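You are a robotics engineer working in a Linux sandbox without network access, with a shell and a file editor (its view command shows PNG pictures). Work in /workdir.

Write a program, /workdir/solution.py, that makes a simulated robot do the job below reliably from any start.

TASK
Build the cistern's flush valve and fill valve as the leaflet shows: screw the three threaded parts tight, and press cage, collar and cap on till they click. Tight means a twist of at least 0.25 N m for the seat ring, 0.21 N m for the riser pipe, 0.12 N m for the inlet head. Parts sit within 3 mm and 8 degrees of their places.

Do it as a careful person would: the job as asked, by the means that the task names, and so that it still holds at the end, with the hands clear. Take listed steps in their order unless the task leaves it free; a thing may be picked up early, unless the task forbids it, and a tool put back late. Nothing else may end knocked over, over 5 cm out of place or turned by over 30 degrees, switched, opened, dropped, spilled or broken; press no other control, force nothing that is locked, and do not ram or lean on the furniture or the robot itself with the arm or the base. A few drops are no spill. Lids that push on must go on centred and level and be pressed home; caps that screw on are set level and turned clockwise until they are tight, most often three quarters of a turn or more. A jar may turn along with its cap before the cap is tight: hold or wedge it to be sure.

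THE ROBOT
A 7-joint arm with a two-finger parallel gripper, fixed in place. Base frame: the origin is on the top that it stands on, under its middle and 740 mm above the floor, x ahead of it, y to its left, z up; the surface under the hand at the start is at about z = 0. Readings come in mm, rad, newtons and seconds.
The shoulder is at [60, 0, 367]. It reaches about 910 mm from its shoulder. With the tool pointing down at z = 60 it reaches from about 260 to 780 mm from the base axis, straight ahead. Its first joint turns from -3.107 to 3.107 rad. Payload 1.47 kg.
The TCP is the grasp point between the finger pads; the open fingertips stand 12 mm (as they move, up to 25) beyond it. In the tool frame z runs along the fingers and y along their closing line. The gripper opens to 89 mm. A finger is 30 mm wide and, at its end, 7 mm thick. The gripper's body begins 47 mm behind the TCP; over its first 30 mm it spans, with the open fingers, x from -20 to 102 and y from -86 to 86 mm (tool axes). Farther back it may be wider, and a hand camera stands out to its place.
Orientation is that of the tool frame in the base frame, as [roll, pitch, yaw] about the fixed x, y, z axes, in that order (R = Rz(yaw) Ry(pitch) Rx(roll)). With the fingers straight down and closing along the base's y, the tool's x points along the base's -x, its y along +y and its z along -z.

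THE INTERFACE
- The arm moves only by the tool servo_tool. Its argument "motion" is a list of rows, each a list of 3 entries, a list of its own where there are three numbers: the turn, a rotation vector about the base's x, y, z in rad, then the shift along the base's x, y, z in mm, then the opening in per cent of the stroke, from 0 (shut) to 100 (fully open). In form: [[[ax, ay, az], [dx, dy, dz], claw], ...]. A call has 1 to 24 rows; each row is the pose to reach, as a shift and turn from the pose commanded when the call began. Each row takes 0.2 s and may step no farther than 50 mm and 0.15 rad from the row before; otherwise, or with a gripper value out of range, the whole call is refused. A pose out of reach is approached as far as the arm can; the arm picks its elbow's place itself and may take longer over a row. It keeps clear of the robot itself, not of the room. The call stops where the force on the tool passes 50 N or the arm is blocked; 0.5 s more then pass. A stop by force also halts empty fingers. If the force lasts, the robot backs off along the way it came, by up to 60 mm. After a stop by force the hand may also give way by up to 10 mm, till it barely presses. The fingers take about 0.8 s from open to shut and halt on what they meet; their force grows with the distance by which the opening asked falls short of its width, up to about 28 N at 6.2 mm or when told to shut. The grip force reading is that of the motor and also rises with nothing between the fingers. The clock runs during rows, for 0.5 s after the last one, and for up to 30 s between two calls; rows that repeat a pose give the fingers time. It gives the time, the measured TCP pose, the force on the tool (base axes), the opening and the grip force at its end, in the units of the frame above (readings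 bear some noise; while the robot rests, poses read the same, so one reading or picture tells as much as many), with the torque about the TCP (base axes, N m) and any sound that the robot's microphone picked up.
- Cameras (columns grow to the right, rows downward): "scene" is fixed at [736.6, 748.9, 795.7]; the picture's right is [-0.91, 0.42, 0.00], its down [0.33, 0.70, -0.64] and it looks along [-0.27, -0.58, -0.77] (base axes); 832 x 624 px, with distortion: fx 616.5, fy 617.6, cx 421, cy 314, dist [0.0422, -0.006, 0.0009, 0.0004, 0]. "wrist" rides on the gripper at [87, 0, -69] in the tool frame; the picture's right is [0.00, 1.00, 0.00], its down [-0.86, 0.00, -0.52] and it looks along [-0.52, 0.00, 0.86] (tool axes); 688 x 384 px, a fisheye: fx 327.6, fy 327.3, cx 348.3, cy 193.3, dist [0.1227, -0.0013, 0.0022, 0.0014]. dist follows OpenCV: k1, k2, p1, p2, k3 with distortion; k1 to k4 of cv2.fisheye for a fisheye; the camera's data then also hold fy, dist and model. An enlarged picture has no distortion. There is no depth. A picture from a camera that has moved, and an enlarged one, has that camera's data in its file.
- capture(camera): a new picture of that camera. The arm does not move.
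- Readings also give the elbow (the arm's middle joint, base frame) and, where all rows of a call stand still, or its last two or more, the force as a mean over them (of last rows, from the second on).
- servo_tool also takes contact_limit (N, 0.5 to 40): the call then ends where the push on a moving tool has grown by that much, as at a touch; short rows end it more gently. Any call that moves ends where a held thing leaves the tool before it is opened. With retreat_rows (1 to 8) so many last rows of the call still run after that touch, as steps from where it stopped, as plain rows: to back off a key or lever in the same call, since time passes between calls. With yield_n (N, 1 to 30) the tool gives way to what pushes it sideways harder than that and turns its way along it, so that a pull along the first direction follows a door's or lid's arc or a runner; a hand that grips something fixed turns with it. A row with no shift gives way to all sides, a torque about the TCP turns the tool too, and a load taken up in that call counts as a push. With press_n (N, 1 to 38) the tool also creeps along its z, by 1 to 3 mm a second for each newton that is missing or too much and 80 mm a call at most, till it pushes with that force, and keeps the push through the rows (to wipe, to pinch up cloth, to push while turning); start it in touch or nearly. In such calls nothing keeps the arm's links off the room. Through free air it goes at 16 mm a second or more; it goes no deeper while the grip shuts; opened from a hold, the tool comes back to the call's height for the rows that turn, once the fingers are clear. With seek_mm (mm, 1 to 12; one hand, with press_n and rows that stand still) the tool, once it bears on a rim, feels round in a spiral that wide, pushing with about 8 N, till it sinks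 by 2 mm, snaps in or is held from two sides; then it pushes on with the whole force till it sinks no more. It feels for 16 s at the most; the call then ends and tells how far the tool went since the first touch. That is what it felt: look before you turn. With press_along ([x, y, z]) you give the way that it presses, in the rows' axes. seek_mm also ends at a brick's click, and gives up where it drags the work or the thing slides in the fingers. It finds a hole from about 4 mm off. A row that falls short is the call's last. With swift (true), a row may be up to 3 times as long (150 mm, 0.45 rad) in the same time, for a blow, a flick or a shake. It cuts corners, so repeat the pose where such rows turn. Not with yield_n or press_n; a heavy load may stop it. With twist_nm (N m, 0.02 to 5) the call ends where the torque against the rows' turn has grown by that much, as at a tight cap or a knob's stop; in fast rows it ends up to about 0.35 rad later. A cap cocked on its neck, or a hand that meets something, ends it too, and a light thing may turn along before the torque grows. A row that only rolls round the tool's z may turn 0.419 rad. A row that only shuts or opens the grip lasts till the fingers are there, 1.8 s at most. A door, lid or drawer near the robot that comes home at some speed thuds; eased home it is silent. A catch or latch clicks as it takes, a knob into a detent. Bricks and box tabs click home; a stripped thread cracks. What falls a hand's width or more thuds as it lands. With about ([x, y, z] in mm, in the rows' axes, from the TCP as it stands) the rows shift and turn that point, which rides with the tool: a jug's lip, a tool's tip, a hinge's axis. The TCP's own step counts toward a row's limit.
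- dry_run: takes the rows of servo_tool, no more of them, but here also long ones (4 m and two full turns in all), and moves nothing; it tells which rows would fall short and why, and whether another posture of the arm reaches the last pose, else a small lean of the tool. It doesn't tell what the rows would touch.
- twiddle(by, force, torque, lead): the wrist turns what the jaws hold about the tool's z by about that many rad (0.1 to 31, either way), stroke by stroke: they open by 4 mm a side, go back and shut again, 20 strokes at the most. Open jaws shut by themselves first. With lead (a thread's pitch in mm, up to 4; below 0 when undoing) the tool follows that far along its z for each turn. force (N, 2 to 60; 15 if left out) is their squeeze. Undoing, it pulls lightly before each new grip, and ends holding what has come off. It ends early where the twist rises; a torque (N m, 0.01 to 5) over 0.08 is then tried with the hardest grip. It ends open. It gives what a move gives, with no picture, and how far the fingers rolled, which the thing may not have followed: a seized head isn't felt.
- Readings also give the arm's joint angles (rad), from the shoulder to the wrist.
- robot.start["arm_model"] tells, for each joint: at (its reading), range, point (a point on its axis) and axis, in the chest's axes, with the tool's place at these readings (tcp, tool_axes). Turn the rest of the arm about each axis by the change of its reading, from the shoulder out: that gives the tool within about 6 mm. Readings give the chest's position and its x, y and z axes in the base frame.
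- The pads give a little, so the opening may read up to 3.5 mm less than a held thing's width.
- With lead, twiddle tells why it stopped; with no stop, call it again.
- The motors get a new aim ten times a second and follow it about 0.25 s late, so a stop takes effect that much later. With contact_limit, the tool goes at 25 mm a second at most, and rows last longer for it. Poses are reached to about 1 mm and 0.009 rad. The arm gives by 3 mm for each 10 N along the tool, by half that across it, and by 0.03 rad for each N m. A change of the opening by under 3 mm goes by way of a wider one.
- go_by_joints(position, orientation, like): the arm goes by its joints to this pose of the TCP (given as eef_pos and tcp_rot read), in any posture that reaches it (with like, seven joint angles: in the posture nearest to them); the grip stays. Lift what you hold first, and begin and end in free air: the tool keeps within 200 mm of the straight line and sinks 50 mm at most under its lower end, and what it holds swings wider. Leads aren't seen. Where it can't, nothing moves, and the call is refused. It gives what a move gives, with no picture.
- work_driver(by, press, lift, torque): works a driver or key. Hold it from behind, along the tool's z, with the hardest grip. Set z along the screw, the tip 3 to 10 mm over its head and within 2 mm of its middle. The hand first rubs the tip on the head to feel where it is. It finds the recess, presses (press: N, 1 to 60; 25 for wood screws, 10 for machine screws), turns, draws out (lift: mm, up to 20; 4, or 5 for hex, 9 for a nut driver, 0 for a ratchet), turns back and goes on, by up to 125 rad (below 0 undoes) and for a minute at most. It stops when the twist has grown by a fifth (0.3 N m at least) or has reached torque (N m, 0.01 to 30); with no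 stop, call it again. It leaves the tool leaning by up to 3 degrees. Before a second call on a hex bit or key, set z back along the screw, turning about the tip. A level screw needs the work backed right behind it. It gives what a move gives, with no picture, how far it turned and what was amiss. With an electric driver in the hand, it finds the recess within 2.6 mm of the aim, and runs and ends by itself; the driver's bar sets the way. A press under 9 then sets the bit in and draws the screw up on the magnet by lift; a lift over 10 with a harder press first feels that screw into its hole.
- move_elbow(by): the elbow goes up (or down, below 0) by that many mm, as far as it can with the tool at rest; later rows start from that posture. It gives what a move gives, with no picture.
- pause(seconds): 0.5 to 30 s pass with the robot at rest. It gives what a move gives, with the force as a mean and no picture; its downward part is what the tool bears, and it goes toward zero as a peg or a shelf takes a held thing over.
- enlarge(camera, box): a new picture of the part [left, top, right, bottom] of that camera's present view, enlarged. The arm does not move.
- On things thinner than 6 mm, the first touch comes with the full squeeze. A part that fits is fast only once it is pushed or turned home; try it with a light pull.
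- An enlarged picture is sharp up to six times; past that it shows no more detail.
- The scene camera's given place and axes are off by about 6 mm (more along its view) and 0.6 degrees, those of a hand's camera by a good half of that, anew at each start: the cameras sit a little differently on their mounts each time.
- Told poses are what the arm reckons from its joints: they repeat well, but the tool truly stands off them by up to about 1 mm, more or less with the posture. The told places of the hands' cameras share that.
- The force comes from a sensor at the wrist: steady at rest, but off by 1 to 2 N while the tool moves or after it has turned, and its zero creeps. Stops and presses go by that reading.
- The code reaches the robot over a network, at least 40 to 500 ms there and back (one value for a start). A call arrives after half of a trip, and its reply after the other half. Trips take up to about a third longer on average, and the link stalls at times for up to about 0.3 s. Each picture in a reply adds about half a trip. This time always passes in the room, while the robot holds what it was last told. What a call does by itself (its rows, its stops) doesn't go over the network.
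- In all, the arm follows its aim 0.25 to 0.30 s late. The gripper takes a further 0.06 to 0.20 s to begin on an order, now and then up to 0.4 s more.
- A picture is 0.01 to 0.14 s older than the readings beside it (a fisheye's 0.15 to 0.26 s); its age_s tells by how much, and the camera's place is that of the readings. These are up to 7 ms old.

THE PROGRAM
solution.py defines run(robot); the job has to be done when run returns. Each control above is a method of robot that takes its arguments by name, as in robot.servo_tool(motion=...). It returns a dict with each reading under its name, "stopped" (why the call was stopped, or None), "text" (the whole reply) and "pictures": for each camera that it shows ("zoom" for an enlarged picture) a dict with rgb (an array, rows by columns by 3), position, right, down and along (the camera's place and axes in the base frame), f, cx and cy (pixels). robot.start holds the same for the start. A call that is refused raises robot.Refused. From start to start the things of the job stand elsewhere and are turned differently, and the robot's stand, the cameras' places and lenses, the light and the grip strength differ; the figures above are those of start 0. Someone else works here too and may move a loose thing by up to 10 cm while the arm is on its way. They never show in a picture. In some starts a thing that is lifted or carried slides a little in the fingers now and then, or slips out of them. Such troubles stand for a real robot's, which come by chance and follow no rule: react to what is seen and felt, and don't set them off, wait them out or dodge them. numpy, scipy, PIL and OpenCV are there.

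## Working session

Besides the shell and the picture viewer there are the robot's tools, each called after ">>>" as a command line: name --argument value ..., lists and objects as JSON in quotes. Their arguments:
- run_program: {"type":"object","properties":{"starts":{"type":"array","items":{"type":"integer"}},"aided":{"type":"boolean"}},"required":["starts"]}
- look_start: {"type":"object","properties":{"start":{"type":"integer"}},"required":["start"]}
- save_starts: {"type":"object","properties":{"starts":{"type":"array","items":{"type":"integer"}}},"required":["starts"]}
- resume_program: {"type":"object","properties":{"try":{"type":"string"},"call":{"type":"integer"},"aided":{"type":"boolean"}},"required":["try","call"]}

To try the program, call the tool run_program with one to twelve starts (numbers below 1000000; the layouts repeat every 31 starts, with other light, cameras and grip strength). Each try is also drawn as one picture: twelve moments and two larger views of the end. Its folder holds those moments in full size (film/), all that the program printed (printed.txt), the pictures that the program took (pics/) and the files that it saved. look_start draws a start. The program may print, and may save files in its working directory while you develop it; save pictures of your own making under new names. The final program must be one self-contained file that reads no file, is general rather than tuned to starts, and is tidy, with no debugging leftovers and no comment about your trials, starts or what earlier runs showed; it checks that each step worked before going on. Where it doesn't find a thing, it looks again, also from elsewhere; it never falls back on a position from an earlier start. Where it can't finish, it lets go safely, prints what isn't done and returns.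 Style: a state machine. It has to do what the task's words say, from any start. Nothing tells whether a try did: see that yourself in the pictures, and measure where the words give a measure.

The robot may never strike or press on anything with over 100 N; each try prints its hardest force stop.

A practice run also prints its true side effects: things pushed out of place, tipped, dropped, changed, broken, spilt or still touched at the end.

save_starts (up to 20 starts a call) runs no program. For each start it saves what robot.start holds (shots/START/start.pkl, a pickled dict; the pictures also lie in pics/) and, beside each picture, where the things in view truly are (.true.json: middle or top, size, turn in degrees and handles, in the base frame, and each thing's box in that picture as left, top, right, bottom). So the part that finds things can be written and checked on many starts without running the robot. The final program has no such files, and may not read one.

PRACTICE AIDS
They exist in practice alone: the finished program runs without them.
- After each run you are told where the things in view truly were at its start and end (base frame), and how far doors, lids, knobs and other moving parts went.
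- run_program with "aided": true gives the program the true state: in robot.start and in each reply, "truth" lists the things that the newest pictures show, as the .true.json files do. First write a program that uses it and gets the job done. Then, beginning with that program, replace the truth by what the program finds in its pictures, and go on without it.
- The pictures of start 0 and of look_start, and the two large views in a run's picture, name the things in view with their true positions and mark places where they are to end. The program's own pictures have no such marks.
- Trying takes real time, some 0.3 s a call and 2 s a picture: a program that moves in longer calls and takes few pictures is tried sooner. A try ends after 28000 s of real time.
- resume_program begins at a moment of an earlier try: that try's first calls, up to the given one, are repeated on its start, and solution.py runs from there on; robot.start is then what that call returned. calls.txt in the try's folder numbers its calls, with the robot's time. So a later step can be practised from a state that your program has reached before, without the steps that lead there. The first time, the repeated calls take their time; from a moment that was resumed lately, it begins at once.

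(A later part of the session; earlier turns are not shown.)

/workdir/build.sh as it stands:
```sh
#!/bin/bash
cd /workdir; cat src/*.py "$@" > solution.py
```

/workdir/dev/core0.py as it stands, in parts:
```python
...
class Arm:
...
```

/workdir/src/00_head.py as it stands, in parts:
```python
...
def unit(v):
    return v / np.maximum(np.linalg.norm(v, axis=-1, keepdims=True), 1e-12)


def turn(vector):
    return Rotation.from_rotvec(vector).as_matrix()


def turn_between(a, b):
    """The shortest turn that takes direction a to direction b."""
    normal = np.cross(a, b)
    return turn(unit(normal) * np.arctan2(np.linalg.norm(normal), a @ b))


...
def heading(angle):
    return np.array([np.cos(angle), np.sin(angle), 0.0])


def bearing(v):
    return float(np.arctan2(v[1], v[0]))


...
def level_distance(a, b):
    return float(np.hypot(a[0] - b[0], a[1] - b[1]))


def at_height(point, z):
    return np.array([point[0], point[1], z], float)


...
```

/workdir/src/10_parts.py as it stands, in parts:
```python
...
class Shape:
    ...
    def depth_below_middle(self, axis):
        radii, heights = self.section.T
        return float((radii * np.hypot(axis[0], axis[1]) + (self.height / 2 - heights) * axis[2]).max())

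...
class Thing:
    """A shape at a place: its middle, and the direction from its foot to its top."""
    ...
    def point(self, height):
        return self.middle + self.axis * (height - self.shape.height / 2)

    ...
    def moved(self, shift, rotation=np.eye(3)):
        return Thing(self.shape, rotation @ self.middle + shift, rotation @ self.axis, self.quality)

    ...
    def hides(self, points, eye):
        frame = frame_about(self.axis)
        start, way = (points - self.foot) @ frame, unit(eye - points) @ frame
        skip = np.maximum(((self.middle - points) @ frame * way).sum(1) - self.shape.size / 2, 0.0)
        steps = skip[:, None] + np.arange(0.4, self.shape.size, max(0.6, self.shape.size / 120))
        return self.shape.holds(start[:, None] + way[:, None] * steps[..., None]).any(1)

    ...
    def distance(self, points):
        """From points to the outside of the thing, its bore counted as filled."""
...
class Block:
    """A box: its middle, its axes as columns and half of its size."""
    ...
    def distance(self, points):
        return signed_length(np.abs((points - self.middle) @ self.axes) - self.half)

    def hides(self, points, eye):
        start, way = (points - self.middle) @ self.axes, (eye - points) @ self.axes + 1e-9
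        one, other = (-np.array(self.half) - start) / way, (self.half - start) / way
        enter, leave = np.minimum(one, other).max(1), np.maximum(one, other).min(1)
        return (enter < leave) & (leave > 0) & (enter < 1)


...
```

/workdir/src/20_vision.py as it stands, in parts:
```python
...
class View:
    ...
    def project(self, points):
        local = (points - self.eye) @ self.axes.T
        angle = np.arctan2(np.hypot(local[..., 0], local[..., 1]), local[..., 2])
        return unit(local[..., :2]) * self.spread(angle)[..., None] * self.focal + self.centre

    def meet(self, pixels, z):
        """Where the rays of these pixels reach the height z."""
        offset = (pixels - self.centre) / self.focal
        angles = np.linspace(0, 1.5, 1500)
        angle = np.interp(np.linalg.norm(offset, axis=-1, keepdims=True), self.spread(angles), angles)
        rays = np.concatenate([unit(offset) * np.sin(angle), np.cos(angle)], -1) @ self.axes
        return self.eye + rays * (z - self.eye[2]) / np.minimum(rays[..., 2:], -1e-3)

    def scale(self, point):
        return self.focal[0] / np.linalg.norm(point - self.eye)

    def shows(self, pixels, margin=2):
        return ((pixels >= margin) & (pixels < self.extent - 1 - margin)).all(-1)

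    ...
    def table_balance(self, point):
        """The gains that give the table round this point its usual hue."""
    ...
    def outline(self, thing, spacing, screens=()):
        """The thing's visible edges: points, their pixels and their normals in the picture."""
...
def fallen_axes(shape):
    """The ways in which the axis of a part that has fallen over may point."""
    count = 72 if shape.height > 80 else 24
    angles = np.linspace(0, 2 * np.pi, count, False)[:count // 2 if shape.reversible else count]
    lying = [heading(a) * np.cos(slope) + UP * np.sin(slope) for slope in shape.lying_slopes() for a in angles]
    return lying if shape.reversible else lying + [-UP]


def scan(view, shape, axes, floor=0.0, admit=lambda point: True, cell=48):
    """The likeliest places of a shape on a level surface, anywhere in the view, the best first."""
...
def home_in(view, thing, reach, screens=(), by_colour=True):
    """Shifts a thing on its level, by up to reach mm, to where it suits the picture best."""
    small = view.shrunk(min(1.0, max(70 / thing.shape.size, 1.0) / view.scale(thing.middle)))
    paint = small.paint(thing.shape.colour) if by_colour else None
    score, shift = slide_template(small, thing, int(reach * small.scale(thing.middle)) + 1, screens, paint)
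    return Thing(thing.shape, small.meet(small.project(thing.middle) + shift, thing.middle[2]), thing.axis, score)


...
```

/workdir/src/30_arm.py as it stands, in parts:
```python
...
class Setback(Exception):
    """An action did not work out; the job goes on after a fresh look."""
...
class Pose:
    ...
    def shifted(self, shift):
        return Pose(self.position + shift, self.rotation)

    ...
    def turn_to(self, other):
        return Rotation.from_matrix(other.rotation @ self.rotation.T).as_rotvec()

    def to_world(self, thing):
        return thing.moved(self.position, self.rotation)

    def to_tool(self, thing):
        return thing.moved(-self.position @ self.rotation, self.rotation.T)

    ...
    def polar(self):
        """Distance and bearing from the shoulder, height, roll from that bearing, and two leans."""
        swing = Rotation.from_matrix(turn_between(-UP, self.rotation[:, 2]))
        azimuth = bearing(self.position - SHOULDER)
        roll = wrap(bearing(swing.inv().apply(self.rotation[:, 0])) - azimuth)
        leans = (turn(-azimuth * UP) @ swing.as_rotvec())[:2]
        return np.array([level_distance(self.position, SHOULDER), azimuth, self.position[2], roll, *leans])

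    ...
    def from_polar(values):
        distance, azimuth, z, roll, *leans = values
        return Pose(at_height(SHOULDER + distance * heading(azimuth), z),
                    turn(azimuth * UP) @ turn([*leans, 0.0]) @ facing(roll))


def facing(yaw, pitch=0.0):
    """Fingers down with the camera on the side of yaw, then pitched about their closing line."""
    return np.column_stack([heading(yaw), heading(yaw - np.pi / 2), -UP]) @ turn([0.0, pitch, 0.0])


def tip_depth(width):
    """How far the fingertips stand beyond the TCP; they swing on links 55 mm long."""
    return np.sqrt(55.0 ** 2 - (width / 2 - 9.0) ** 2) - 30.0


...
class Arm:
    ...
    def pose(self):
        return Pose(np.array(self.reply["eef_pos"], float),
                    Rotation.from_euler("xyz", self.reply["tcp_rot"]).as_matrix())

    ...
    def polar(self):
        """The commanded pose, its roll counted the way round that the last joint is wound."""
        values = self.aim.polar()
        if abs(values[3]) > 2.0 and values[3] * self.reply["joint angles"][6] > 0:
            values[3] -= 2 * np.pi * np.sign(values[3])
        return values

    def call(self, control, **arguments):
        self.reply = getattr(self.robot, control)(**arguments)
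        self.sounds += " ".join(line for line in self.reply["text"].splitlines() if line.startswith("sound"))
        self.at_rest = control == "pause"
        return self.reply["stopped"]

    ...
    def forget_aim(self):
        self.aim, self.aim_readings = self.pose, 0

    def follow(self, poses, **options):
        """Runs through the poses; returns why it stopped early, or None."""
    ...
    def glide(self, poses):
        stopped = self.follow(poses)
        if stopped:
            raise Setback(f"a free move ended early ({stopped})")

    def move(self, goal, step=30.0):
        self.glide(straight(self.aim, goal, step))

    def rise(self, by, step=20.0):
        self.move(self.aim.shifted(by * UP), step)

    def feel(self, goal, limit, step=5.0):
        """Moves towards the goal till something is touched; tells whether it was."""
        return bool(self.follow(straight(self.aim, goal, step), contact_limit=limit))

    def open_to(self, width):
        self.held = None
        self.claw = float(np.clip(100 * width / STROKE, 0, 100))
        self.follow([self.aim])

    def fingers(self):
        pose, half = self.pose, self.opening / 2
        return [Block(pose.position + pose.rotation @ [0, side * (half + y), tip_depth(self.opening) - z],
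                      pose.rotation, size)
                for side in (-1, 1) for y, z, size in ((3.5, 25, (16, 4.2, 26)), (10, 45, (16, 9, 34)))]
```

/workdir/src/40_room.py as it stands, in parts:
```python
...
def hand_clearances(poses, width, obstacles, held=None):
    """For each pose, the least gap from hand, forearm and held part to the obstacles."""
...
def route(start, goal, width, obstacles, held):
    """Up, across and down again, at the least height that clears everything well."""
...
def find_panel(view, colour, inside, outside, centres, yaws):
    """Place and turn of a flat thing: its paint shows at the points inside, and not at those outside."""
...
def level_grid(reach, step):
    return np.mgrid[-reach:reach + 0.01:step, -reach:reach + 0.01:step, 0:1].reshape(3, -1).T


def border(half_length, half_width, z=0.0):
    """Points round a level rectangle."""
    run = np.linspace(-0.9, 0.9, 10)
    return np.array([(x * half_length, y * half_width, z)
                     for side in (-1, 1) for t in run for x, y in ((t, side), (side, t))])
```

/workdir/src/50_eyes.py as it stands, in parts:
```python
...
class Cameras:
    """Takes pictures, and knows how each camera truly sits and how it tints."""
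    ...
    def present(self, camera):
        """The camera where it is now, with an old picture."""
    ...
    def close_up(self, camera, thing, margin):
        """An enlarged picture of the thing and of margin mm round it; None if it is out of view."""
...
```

```bash
cd /workdir && cat > src/60_steps.py <<'EOF'
# ---------------------------------------------------------------------------------------- the leaflet

@dataclass(frozen=True)
class Step:
    part: Shape
    guide: Shape          # the part is lined up with the top of this one
    bearer: Shape         # and comes to rest on this one,
    rest: float           # its foot this far above the bearer's foot
    band: tuple           # the heights on the part between which the fingers take it
    width: float          # its diameter there
    twist: float = 0.0    # for a threaded part, the twist that counts as tight
    click: float = None   # for a part that clicks, the opening with which the fingertips press on it


STEPS = [
    Step(GASKET, OUTLET, OUTLET, 0, (1.3, 8), 57),
    Step(WASHER, INLET, INLET, 0, (1.3, 8), 30),
    Step(SEAT, OUTLET, GASKET, 8, (3, 18), 55.6, twist=0.25),
    Step(RISER, INLET, WASHER, 8, (98, 134), 20, twist=0.21),
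    Step(SEAL, SEAT, SEAT, 18, (2.2, 7), 41),
    Step(FILL_FLOAT, RISER, RISER, 58, (20, 42), 52),
    Step(TUBE, SEAL, SEAL, -3, (114, 149), 25),
    Step(FILTER, RISER, RISER, 114, (19.5, 28), 17),
    Step(FLUSH_FLOAT, TUBE, TUBE, 49, (15, 25), 41),
    Step(HEAD, RISER, RISER, 118, (6, 28), 38, twist=0.12),
    Step(CAGE, TUBE, SEAT, 18, (78, 91), 56, click=34),
    Step(DIAPHRAGM, HEAD, HEAD, 28, (7, 15), 12),
    Step(COLLAR, TUBE, TUBE, 139.5, (13, 28), 40, click=26),
    Step(CAP, HEAD, HEAD, 28, (4, 19), 41, click=12),
]
STEP_OF = {step.part: step for step in STEPS}
STUB_OFFSETS = {OUTLET: -55.0, INLET: 60.0}


EOF
cat > src/70_bench.py <<'EOF'
# ---------------------------------------------------------------------------------------- what is where

GOOD_FIT = 0.45
TALLEST_PART = Block(np.array([0.0, 0.0, 75.0]), np.eye(3), (1200, 1200, 75))
LEAFLET_SLOPE = turn([np.radians(62), 0.0, 0.0])


def within_reach(point):
    return 90 < level_distance(point, SHOULDER) < 930 and ROBOT_BODY[0].distance(at_height(point, 50)) > -20


class Bench:
    """Finds the things on the table, remembers their places and takes the hand safely among them."""

    def __init__(self, robot, arm):
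        self.robot, self.arm, self.cameras = robot, arm, Cameras(robot, arm)
        self.loose, self.mounted = {}, {}
        self.base = self.peg_block = None
        self.leaflet = []

    @property
    def missing(self):
        held = self.arm.held and self.arm.held.shape
        return [s for s in PARTS if s not in self.loose and s not in self.mounted and s is not held]

    def obstacles(self, but=None):
        things = [t for t in (*self.loose.values(), *self.mounted.values()) if t.shape is not but]
        return things + ROBOT_BODY + self.leaflet + (self.peg_block or []) + ([self.base] if self.base else [])

    def route_to(self, goal):
        obstacles = self.obstacles()
        if any(shape.height > 80 for shape in self.missing):
            obstacles.append(TALLEST_PART)
        width = max(self.arm.opening, self.arm.claw * STROKE / 100)
        return route(self.arm.polar(), goal.polar(), width, obstacles, self.arm.held)

    def travel(self, goal):
        self.arm.glide(self.route_to(goal))

    def outlook(self, point, height, rolls=ROLLS, aside=0.0):
        """A free pose at this height from which the hand camera sees the point."""
        azimuth = bearing(point - SHOULDER)
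        poses, costs = [], []
        for roll in rolls:
            wish = at_height(point + aside * heading(azimuth + roll), height)
            values = Pose(wish, facing(azimuth + roll)).polar()
            values[0], values[3] = np.clip(values[0], 220, 620), np.clip(values[3], ROLLS[0], ROLLS[-1])
            poses.append(Pose.from_polar(values))
            costs.append(level_distance(poses[-1].position, wish) + 15 * abs(values[3] - self.arm.polar()[3]))
        gaps = hand_clearances(poses, STROKE, self.obstacles())
        return poses[np.argmin(np.array(costs) - 20 * np.minimum(gaps, 45))]

    # The base, the leaflet and the cameras

    def spot_base(self, camera):
        """Looks for the pale base with its two stubs; tells whether it was seen."""
        view = self.cameras.wide(camera)
        view.balance = view.table_balance(self.base.middle if self.base else view.meet(view.centre, 0))
        centres = at_height(SHOULDER, 0) + level_grid(700, 14)
        if self.base:
            centres = at_height(self.base.middle, 0) + level_grid(84, 14)
        centres = centres[view.shows(view.project(centres))]
        if not len(centres):
            return False
        inside = np.vstack([border(106, 44, FLOOR_Z), border(85, 25, FLOOR_Z)])
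        score, middle, yaw = find_panel(view, "white", inside, border(135, 75, 20), centres, np.arange(18) * np.pi / 18)
        ways = [[home_in(view, Thing.standing(shape, middle + way * offset * heading(yaw), FLOOR_Z), 20)
                 for shape, offset in STUB_OFFSETS.items()] for way in (1, -1)]
        stubs = max(ways, key=lambda pair: pair[0].quality + pair[1].quality)
        note("base", camera, score, [[s.quality for s in w] for w in ways])
        if score < 0.55 or min(stub.quality for stub in stubs) < 0.12:
            return False
        self.cameras.balances[camera] = view.balance
        self.place_base(stubs)
        return True

    def place_base(self, stubs):
        self.mounted.update({stub.shape: stub for stub in stubs})
        along = unit(at_height(stubs[1].middle - stubs[0].middle, 0))
        middle = at_height(stubs[0].middle - STUB_OFFSETS[OUTLET] * along, FLOOR_Z / 2)
        self.base = Block(middle, turn(bearing(along) * UP), (115, 53, FLOOR_Z / 2))

    def spot_leaflet(self, view):
        def on_sheet(points):
            return points @ LEAFLET_SLOPE.T + 132 * UP

        yaw = bearing(self.base.axes[:, 0])
        centres = at_height(self.base.middle + 300 * self.base.axes[:, 1], 0) + level_grid(200, 14)
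        score, middle, yaw = find_panel(view, "white", on_sheet(np.vstack([border(203, 141), border(170, 110)])),
                                        on_sheet(border(218, 156)), centres, yaw + np.arange(-6, 7) / 10)
        note("leaflet", score, middle + 27 * heading(yaw + np.pi / 2), np.degrees(yaw))
        self.leaflet = [Block(middle + 132 * UP, turn(yaw * UP) @ LEAFLET_SLOPE, (222, 158, 10)),
                        Block(middle + 125 * UP + 80 * heading(yaw + np.pi / 2), turn(yaw * UP), (222, 50, 125))]

    def spot_peg_block(self, view):
        foot = at_height(self.loose[RISER].middle, 0)
        _, _, yaw = find_panel(view, "wood", border(76, 18, PEG_BLOCK_Z), border(100, 42, 7), foot[None],
                               np.arange(36) * np.pi / 36)
        self.peg_block = [Block(foot + 7 * UP, turn(yaw * UP), (87, 28, 7))] + [
            Block(foot + 20 * UP + side * 58 * heading(yaw), turn(yaw * UP), (13, 13, 20)) for side in (-1, 1)]

    def sight_stubs(self, camera, reach):
        sightings = []
        for index, shape in enumerate(STUB_OFFSETS):
            view = self.cameras.close_up(camera, self.mounted[shape], reach)
            if view:
                screens = self.arm.fingers()
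                seen = fit(view, home_in(view, self.mounted[shape], reach, screens, False), 4.0, 0.004, screens)
                note("stub", camera, shape.name, seen.top, seen.quality, view=view, things=[seen])
                if seen.quality > GOOD_FIT:
                    sightings.append((view, index, seen))
        return sightings

    def calibrate(self):
        """Looks at the stubs from several sides, which shows both their places and the cameras' mounts."""
        sightings = []
        side = 1 if self.arm.polar()[3] > 0 else -1
        for roll, height, aside in ((2.1, 340, 70), (0.7, 205, 0), (-0.7, 205, 40), (-2.1, 205, 0)):
            rolls = side * roll + np.radians([0, -15, 15, -30, 30])
            self.travel(self.outlook(self.base.middle, height, rolls, aside))
            if not sightings and not self.spot_base("wrist"):
                continue
            sightings += self.sight_stubs("wrist", 14)
            if sightings:
                self.place_base(self.cameras.calibrate("wrist", sightings, self.stubs(), 20.0))
                note("mount", self.cameras.mounts["wrist"], [s.foot for s in self.stubs()])
        if min(sum(index == k for _, index, _ in sightings) for k in (0, 1)) < 2:
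            raise Setback("the stubs of the base were not seen well enough")

    def stubs(self):
        return [self.mounted[shape] for shape in STUB_OFFSETS]

    def stand_back(self):
        """Takes the hand high up, to where it hides least of the work from the scene camera."""
        scene, now = self.cameras.present("scene"), self.arm.polar()
        work = scene.project(self.base.middle + np.outer(np.arange(-600, 601, 100), self.base.axes[:, 0]))
        poses = [Pose.from_polar([280, bearing(self.base.middle - SHOULDER) + swing, 430, np.clip(now[3], -1.5, 1.5), 0, 0])
                 for swing in (0, -0.4, 0.4, -0.8)]
        self.travel(max(poses, key=lambda p: min(np.linalg.norm(work - scene.project(p.position), axis=1).min(), 170)))

    # The loose parts

    def measure(self, view, rough, reach, floors=(0.0,)):
        """The best fit of a loose part near a rough place."""
        shape, screens = rough.shape, self.arm.fingers()
        standing = abs(rough.axis[2]) > 0.99
        if standing:
            axes = [UP] if shape.reversible else [UP, -UP]
            doubts = (3.0, 3.0, 0.5), 0.002
        else:
            ends = [rough.axis] if shape.reversible else [rough.axis, rough.axis * [-1, -1, 1]]
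            axes = [turn(k * UP * 3 / max(shape.height, 25)) @ end for end in ends for k in range(-2, 3)]
            doubts = (3.0, 3.0, 3.0), 0.08
        best = Thing(shape, rough.middle, rough.axis)
        for floor in floors:
            guesses = [home_in(view, Thing(shape, at_height(rough.middle, floor + shape.depth_below_middle(axis)), axis),
                               reach, screens, shape.colour not in ("white", "grey")) for axis in axes]
            for guess in sorted(guesses, key=lambda t: -t.quality)[:2]:
                seen = fit(view, guess, *doubts, screens, reaches=(2.5, 1.5, 0.8, 0.4, 0.3)[standing:])
                best = max(best, seen, key=lambda t: t.quality)
            if best.quality > GOOD_FIT + 0.15:
                break
        return best

    def floors_near(self, thing):
        """The heights of the surfaces on which a part near this place may rest."""
        if thing.shape is RISER and thing.lean < 0.1:
            return [PEG_BLOCK_Z, 0.0]
        blocks = [self.base] + (self.peg_block or [])[:1]
        return [0.0] + [2.0 * block.half[2] for block in blocks if block.distance(thing.middle) < 45]

    def unclaimed(self, view, point):
        """Whether a part at this point could be one that is not known yet."""
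        pixel = view.project(point)
        for thing in (*self.loose.values(), *self.mounted.values()):
            spine = view.project(np.linspace(thing.foot, thing.top, 9))
            if np.linalg.norm(spine - pixel, axis=1).min() < 0.5 * thing.shape.radius * view.scale(thing.middle):
                return False
        return True

    def look_round(self, camera, fallen):
        """Searches one view for the parts whose place is not known."""
        view = self.cameras.wide(camera)

        def open_table(point):
            return within_reach(point) and not any(b.hides(point[None] + 45 * UP, view.eye)[0] for b in self.leaflet[:1])

        for shape in self.missing:
            floor = PEG_BLOCK_Z if shape is RISER and not fallen else 0.0
            found = scan(view, shape, fallen_axes(shape) if fallen else [UP], floor, open_table)
            for rough in [t for t in found if t.quality > 0.2 and self.unclaimed(view, t.middle)][:3]:
                if shape not in self.loose:
                    self.identify(camera, rough)
        if RISER in self.loose and not self.peg_block:
            self.spot_peg_block(view)

    def identify(self, camera, rough):
        """Looks closely at a likely place, and notes the part of that colour which fits it best."""
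        view = self.cameras.close_up(camera, rough, 15)
        if not view:
            return
        alike = [s for s in PARTS if s.colour == rough.shape.colour and s not in self.mounted
                 and abs(np.log(s.size / rough.shape.size)) < 0.5]
        fits = [self.measure(view, Thing(s, rough.middle, rough.axis), 18, self.floors_near(rough)[:1]) for s in alike]
        best = max(fits, key=lambda t: t.quality)
        note("identify", camera, rough.shape.name, rough.quality, [(t.shape.name, t.quality) for t in fits], best.middle,
             best.axis, view=view, things=[best])
        if best.quality > GOOD_FIT:
            self.loose[best.shape] = best

    def search(self, wanted):
        """Looks with both cameras, from one place after another, till the wanted parts are found."""
        def done():
            return all(shape in self.loose for shape in wanted)

        def look(cameras):
            for fallen in (False, True):
                for camera in cameras:
                    if not done():
                        self.look_round(camera, fallen)

        self.stand_back()
        look(["scene"])
        for along, across in ((250, 0), (0, -120), (-300, 0), (450, -150), (0, 120), (-550, -150), (250, -300), (-250, -350)):
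            if not done():
                self.travel(self.outlook(self.base.middle + self.base.axes @ [along, across, 0], 340, aside=110))
                look(["wrist", "scene"])
        return done()

    def inspect(self, shape):
        """Measures a loose part under the hand, and its neighbours; forgets the part if it has gone."""
        known = self.loose[shape]
        neighbours = [t for t in self.loose.values() if t is not known and t.distance(known.middle) < 130]
        if neighbours:
            wide = self.cameras.wide("wrist")
            for thing in neighbours:
                if wide.shows(wide.project(thing.middle)):
                    seen = home_in(wide, thing, 14, self.arm.fingers())
                    if seen.quality > 0.35:
                        self.loose[thing.shape] = seen
        view = self.cameras.close_up("wrist", known, 16)
        seen = view and self.measure(view, known, 25, self.floors_near(known))
        note("inspect", shape.name, seen and (seen.middle, seen.axis, seen.quality, seen.middle - known.middle), view=view,
             things=[seen])
        if not seen or seen.quality < GOOD_FIT:
            del self.loose[shape]
            raise Setback(f"the {shape.name} is not where it was")
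        self.loose[shape] = seen
        return seen


EOF
cat > src/80_job.py <<'EOF'
class Job:
    def __init__(self, robot):
        self.robot, self.arm = robot, Arm(robot)
        self.bench = Bench(robot, self.arm)
        self.cameras = self.bench.cameras

    def survey(self):
        bench = self.bench
        assert bench.spot_base("scene")
        bench.spot_leaflet(self.cameras.present("scene"))
        from_scene = bench.sight_stubs("scene", 14)
        bench.calibrate()
        self.cameras.calibrate("scene", from_scene, bench.stubs(), 0.01)
        bench.spot_leaflet(self.cameras.present("scene"))
        bench.search(PARTS)

    def pick(self, step):
        bench, arm = self.bench, self.arm
        last = None
        for _ in range(4):
            thing = bench.loose[step.part]
            azimuth = bearing(thing.middle - SHOULDER)
            opening = step.width + 16
            poses = [Pose(thing.point(step.band[0] + tip_depth(step.width)), facing(azimuth + r)) for r in ROLLS]
            gaps = np.array([hand_clearances([p.shifted(z * UP) for z in (0, 20, 50, 90, 140)], opening, bench.obstacles(step.part)).min() for p in poses])
            k = np.argmax(np.minimum(gaps, 20) - 2 * np.abs(ROLLS - arm.polar()[3]))
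            grasp = poses[k]
            if last and np.linalg.norm(last.position - grasp.position) < 12 and np.linalg.norm(last.turn_to(grasp)) < 0.1:
                break
            arm.claw = 100 * opening / STROKE
            bench.travel(grasp.shifted((thing.shape.height - step.band[0] + 25) * UP))
            bench.inspect(step.part)
            last = grasp
        arm.move(grasp.shifted((thing.shape.height - step.band[0] + 8) * UP), 10)
        touched = arm.feel(grasp, 6)
        arm.open_to(0)
        note("gripped", gaps[k], touched, arm.opening, arm.reply["grasp_force"], arm.force)
        held = arm.pose.to_tool(bench.loose.pop(step.part))
        arm.held, arm.held_width = Thing(step.part, held.middle * [1, 0, 1], unit(held.axis * [1, 0, 1])), arm.opening
        arm.rise(35, 12)

    def line_up(self, step):
        bench, arm = self.bench, self.arm
        guide = bench.mounted[step.guide]
        top = max(t.top[2] for t in bench.mounted.values() if level_distance(t.middle, guide.middle) < 30)
        rest = bench.mounted[step.bearer].point(step.rest)

        def carrying(foot, yaw):
            rotation = facing(yaw)
            rotation = turn_between(rotation @ arm.held.axis, UP) @ rotation
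            return Pose(foot - rotation @ arm.held.foot, rotation)

        azimuth = bearing(guide.middle - SHOULDER)
        gaps = np.array([hand_clearances([carrying(rest + z * UP, azimuth + r) for z in (15, 40, 80)], step.width + 12,
                                         [o for o in bench.obstacles() if level_distance(o.middle, guide.middle) > 30 and o is not bench.base]).min() for r in ROLLS])
        yaw = azimuth + ROLLS[np.argmax(np.minimum(gaps, 30) - 2 * np.abs(ROLLS - (1.5 if step.twist else arm.polar()[3])))]
        note("gaps", gaps.round())
        bench.travel(carrying(at_height(guide.top, top + 18) - 20 * heading(yaw), yaw))
        view = self.cameras.close_up("wrist", arm.pose.to_world(arm.held), 8)
        guess = arm.pose.to_world(arm.held)
        seen = fit(view, guess, (2, 0.5, 2), (0.004, 0.05, 0.004), arm.fingers(), axes=arm.pose.rotation, reaches=(2, 1.2, .7, .4, .3))
        now = arm.pose.to_tool(seen)
        note("in hand", now.middle, now.axis, now.middle - arm.held.middle, now.axis - arm.held.axis, seen.quality, view=view, things=[seen])
        arm.held = now
        view = self.cameras.close_up("wrist", guide, 6)
        screens = arm.fingers() + [seen] + [t for t in bench.mounted.values() if t is not guide]
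        found = fit(view, guide, (1, 1, 0.5), 0.02 if step.guide is TUBE else 0.004, screens, reaches=(2, 1.2, .7, .4, .3))
        note("guide", found.top, found.axis, found.top - guide.top, found.quality, view=view, things=[found], screens=screens)
        above = carrying(at_height(found.top, top + 4), yaw)
        arm.move(above.shifted(8 * UP), 12)
        arm.move(above, 4)
        note("above", arm.pose.to_world(arm.held).foot - found.top)
        goal = carrying(at_height(found.top, rest[2]), yaw)
        stack = [t for t in bench.mounted.values() if level_distance(t.middle, guide.middle) < 30] + [bench.base]
        lifts = np.arange(-1, 40, 0.5)
        spare = lifts[np.argmax(hand_clearances([goal.shifted(z * UP) for z in lifts], arm.opening, stack) > 0)]
        touched = arm.feel(goal.shifted((spare + (4 if spare > 8 else 0)) * UP), 6, 3)
        note("lowered", spare, touched, arm.pose.to_world(arm.held).foot - rest, arm.force, arm.reply["wrist_torque"], arm.sounds)
        return rest, yaw

    def verify(self, step, rest):
        arm, bench = self.arm, self.bench
        arm.rise(step.part.height - step.band[0] + 30)
        guess = Thing.standing(step.part, rest, rest[2])
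        view = self.cameras.close_up("wrist", guess, 10)
        screens = arm.fingers() + list(bench.mounted.values())
        fits = [fit(view, guess.moved(z * UP), (0.7, 0.7, 3), 0.02, screens, reaches=(2, 1.2, .7, .4, .3)) for z in (-3, 0, 3, 6)]
        seen = max(fits, key=lambda t: t.quality)
        note("verify", seen.foot - rest, seen.axis, [t.quality for t in fits], view=view, things=[seen], screens=screens)
        bench.mounted[step.part] = seen


EOF
cat > dev/devnote.py <<'EOF'
import os, pickle, time
_N = [0]; _ARM = []
def _fmt(a):
    if isinstance(a, np.ndarray): return '[' + ' '.join(f'{x:.3f}' if np.abs(a).max() <= 1.0001 else f'{x:.2f}'.rstrip('0').rstrip('.') for x in a.ravel()) + ']'
    if isinstance(a, (list, tuple)): return '(' + ', '.join(_fmt(x) for x in a) + ')'
    if isinstance(a, (float, np.floating)): return f'{a:.2f}'
    return str(a)
def note(*args, view=None, things=(), screens=()):
    tag = ''
    if view is not None:
        _N[0] += 1; tag = f' <n{_N[0]:03d}>'
        im = np.clip(view.rgb, 0, 255).astype(np.uint8)[..., ::-1].copy()
        for t in things:
            if t is not None:
                for u in view.outline(t, max(1.0, 5 / view.scale(t.middle)), screens)[1]:
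                    if np.abs(u).max() < 5000: cv2.circle(im, tuple(int(x) for x in np.round(u * 16)), 18, (255, 0, 255), -1, cv2.LINE_AA, 4)
        cv2.imwrite(f'n{_N[0]:03d}.jpg', im)
    print(f"{_ARM[0].reply['clock'] if _ARM else 0:6.1f}", *[_fmt(a) for a in args], tag)
EOF
cat > dev/e5.py <<'EOF'
def short(arm): return ' | '.join(l for l in arm.reply['text'].splitlines() if not l.startswith(('chest','elbow','joint','clock')))
def run(robot):
    J = Job(robot); arm = J.arm; _ARM.append(arm)
    J.survey()
    for step in STEPS:
        note('=====', step.part.name)
        J.pick(step)
        rest, yaw = J.line_up(step)
        if step.twist:
            for i in range(8):
                arm.call('twiddle', by=3.0, force=25, torque=step.twist * 1.4, lead=2.0); arm.forget_aim(); arm.held = None
                note(short(arm))
                if 'twist' in arm.reply['text'] and 'no ' not in arm.reply['text']: break
        if step.click is not None:
            for i in range(3):
                arm.follow([arm.aim] * 8, press_n=8 + 8 * i); note(arm.pose.to_world(arm.held).foot - rest, short(arm))
                if 'click' in arm.reply['text'] or step.part is CAGE: break
        arm.open_to(step.width + 12)
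        if step.click is not None:
            top = rest[2] + step.part.height + tip_depth(step.click)
            arm.move(Pose(at_height(arm.aim.position, top + 14), arm.aim.rotation)); arm.open_to(step.click)
            for lim in (5, 15, 30):
                arm.feel(Pose(at_height(arm.aim.position, top - 14), arm.aim.rotation), lim, 2); note('press', arm.pose.position[2] - top, short(arm))
        J.verify(step, rest)
    J.bench.stand_back()
EOF
./build.sh dev/devnote.py dev/e5.py
```

```text
(no output)
```

>>> run_program --starts '[30]' --aided true

```text
start 30: the program crashed; ended at 37 s after 24 calls; force stops 0; side effects: none; picture: runs/009_start30/film.png
truly, at the start (base frame, mm): outlet gasket middle [558.0, -406.0, 4.0], turned 97.0 degrees; flush seal middle [505.0, -109.0, 4.0], turned -149.0 degrees; overflow tube middle [188.0, -142.0, 75.0], turned -8.0 degrees; flush float middle [679.0, -306.0, 13.0], turned -130.0 degrees; inlet washer middle [381.0, -131.0, 4.0], turned -106.0 degrees; fill float middle [118.0, -205.0, 22.0], turned -91.0 degrees; inlet filter middle [292.0, -436.0, 15.0], turned -34.0 degrees; diaphragm middle [-177.0, -441.0, 8.0], turned -121.0 degrees; seat ring middle [286.0, -160.0, 14.0], turned 150.0 degrees; guide cage middle [605.0, -75.0, 47.0], turned 26.0 degrees; overflow collar middle [471.0, -233.0, 14.0], turned -104.0 degrees; riser pipe middle [-24.0, -343.0, 81.0], turned -165.0 degrees; inlet head middle [207.0, -389.0, 19.0], turned 159.0 degrees; head cap middle [48.0, -472.0, 11.0], turned 173.0 degrees; leaflet middle [322.0, -620.0, 133.0], turned 176.0 degrees; peg block middle [-24.0, -343.0, 20.0], turned -165.0 degrees
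truly, at the end (base frame, mm): outlet gasket middle [558.0, -406.0, 4.0], turned 97.0 degrees; flush seal middle [505.0, -109.0, 4.0], turned -149.0 degrees; overflow tube middle [188.0, -142.0, 75.0], turned -8.0 degrees; flush float middle [679.0, -306.0, 13.0], turned -130.0 degrees; inlet washer middle [381.0, -131.0, 4.0], turned -106.0 degrees; fill float middle [118.0, -205.0, 22.0], turned -91.0 degrees; inlet filter middle [292.0, -436.0, 15.0], turned -34.0 degrees; diaphragm middle [-177.0, -441.0, 8.0], turned -121.0 degrees; seat ring middle [286.0, -160.0, 14.0], turned 150.0 degrees; guide cage middle [605.0, -75.0, 47.0], turned 26.0 degrees; overflow collar middle [471.0, -233.0, 14.0], turned -104.0 degrees; riser pipe middle [-24.0, -343.0, 81.0], turned -165.0 degrees; inlet head middle [207.0, -389.0, 19.0], turned 159.0 degrees; head cap middle [48.0, -472.0, 11.0], turned 173.0 degrees
   0.0 base scene 0.96 ((0.18, 0.00), (0.27, 0.28)) 
   0.0 leaflet 0.66 [320.85 -656.59 0] -186.66 
   0.0 stub scene outlet [357.24 -305.34 57.96] 0.60  <n001>
   0.0 stub scene inlet [234.04 -312.65 52.98] 0.61  <n002>
   9.2 base wrist 0.97 ((0.13, 0.00), (0.34, 0.28)) 
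   9.2 stub wrist outlet [356.43 -276.19 49.99] 0.69  <n003>
   9.2 stub wrist inlet [242.07 -275.97 48.88] 0.69  <n004>
   9.2 mount [-0.08 0.84 -2.25 0 -0 -0] ([356.24 -276.17 30], [240.99 -276.05 30]) 
  16.5 stub wrist outlet [352.25 -278.98 52.34] 0.78  <n005>
  16.5 stub wrist inlet [237.08 -278.89 54.05] 0.78  <n006>
  16.5 mount [-3.74 0.96 -1.97 0 0 -0] ([355.88 -280.28 30], [240.83 -280.2 30]) 
  22.5 stub wrist outlet [356.32 -279.86 52.54] 0.78  <n007>
  22.5 stub wrist inlet [239.31 -278.78 52.36] 0.76  <n008>
  22.5 mount [-5.64 6 0.06 -0.01 -0 0.01] ([354.89 -276.96 30], [240.05 -277.93 30]) 
  28.7 stub wrist outlet [352.71 -280.07 52.1] 0.80  <n009>
  28.7 stub wrist inlet [237.23 -281.12 52.85] 0.67  <n010>
  28.7 mount [-0.4 5.15 -1.25 -0.01 0.01 0.06] ([353.57 -277.28 30], [238.1 -281.94 30]) 
  28.7 leaflet 0.74 [322.35 -628.19 0] -183.99 
Traceback (most recent call last):
  File "solution.py", line 1259, in run
    J.survey()
    ~~~~~~~~^^
  File "solution.py", line 1160, in survey
    bench.search(PARTS)
    ~~~~~~~~~~~~^^^^^^^
  File "solution.py", line 1117, in search
    look(["scene"])
    ~~~~^^^^^^^^^^^
  File "solution.py", line 1114, in look
    self.look_round(camera, fallen)
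    ~~~~~~~~~~~~~~~^^^^^^^^^^^^^^^^
  File "solution.py", line 1087, in look_round
    self.identify(camera, rough)
    ~~~~~~~~~~~~~^^^^^^^^^^^^^^^
  File "solution.py", line 1098, in identify
    fits = [self.measure(view, Thing(s, rough.middle, rough.axis), 18, self.floors_near(rough)[:1]) for s in alike]
            ~~~~~~~~~~~~^^^^^^^^^^^^^^^^^^^^^^^^^^^^^^^^^^^^^^^^^^^^^^^^^^^^^^^^^^^^^^^^^^^^^^^^^^^
  File "solution.py", line 1053, in measure
    seen = fit(view, guess, *doubts, screens, reaches=(2.5, 1.5, 0.8, 0.4, 0.3)[standing:])
                                                      ~~~~~~~~~~~~~~~~~~~~~~~~~^^^^^^^^^^^
TypeError: slice indices must be integers or None or have an __index__ method
```

```bash
cd /workdir && ls && cat build.sh && wc -l src/*.py dev/*.py
```

```text
build.sh
dev
pics
runs
shots
solution.py
src
start0
v
#!/bin/bash
cd /workdir; cat src/*.py "$@" > solution.py
   60 src/00_head.py
  176 src/10_parts.py
  265 src/20_vision.py
  180 src/30_arm.py
  112 src/40_room.py
   67 src/50_eyes.py
   34 src/60_steps.py
  251 src/70_bench.py
   92 src/80_job.py
   64 dev/core0.py
   18 dev/devnote.py
   21 dev/e1.py
   36 dev/e2.py
   26 dev/e3.py
   34 dev/e4.py
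   25 dev/e5.py
   21 dev/lib.py
   22 dev/m1.py
   28 dev/m2.py
    7 dev/m3.py
   79 dev/m4.py
   55 dev/meas.py
   14 dev/mont.py
   26 dev/t1.py
   21 dev/t2.py
   25 dev/t_scan.py
 1759 total
```

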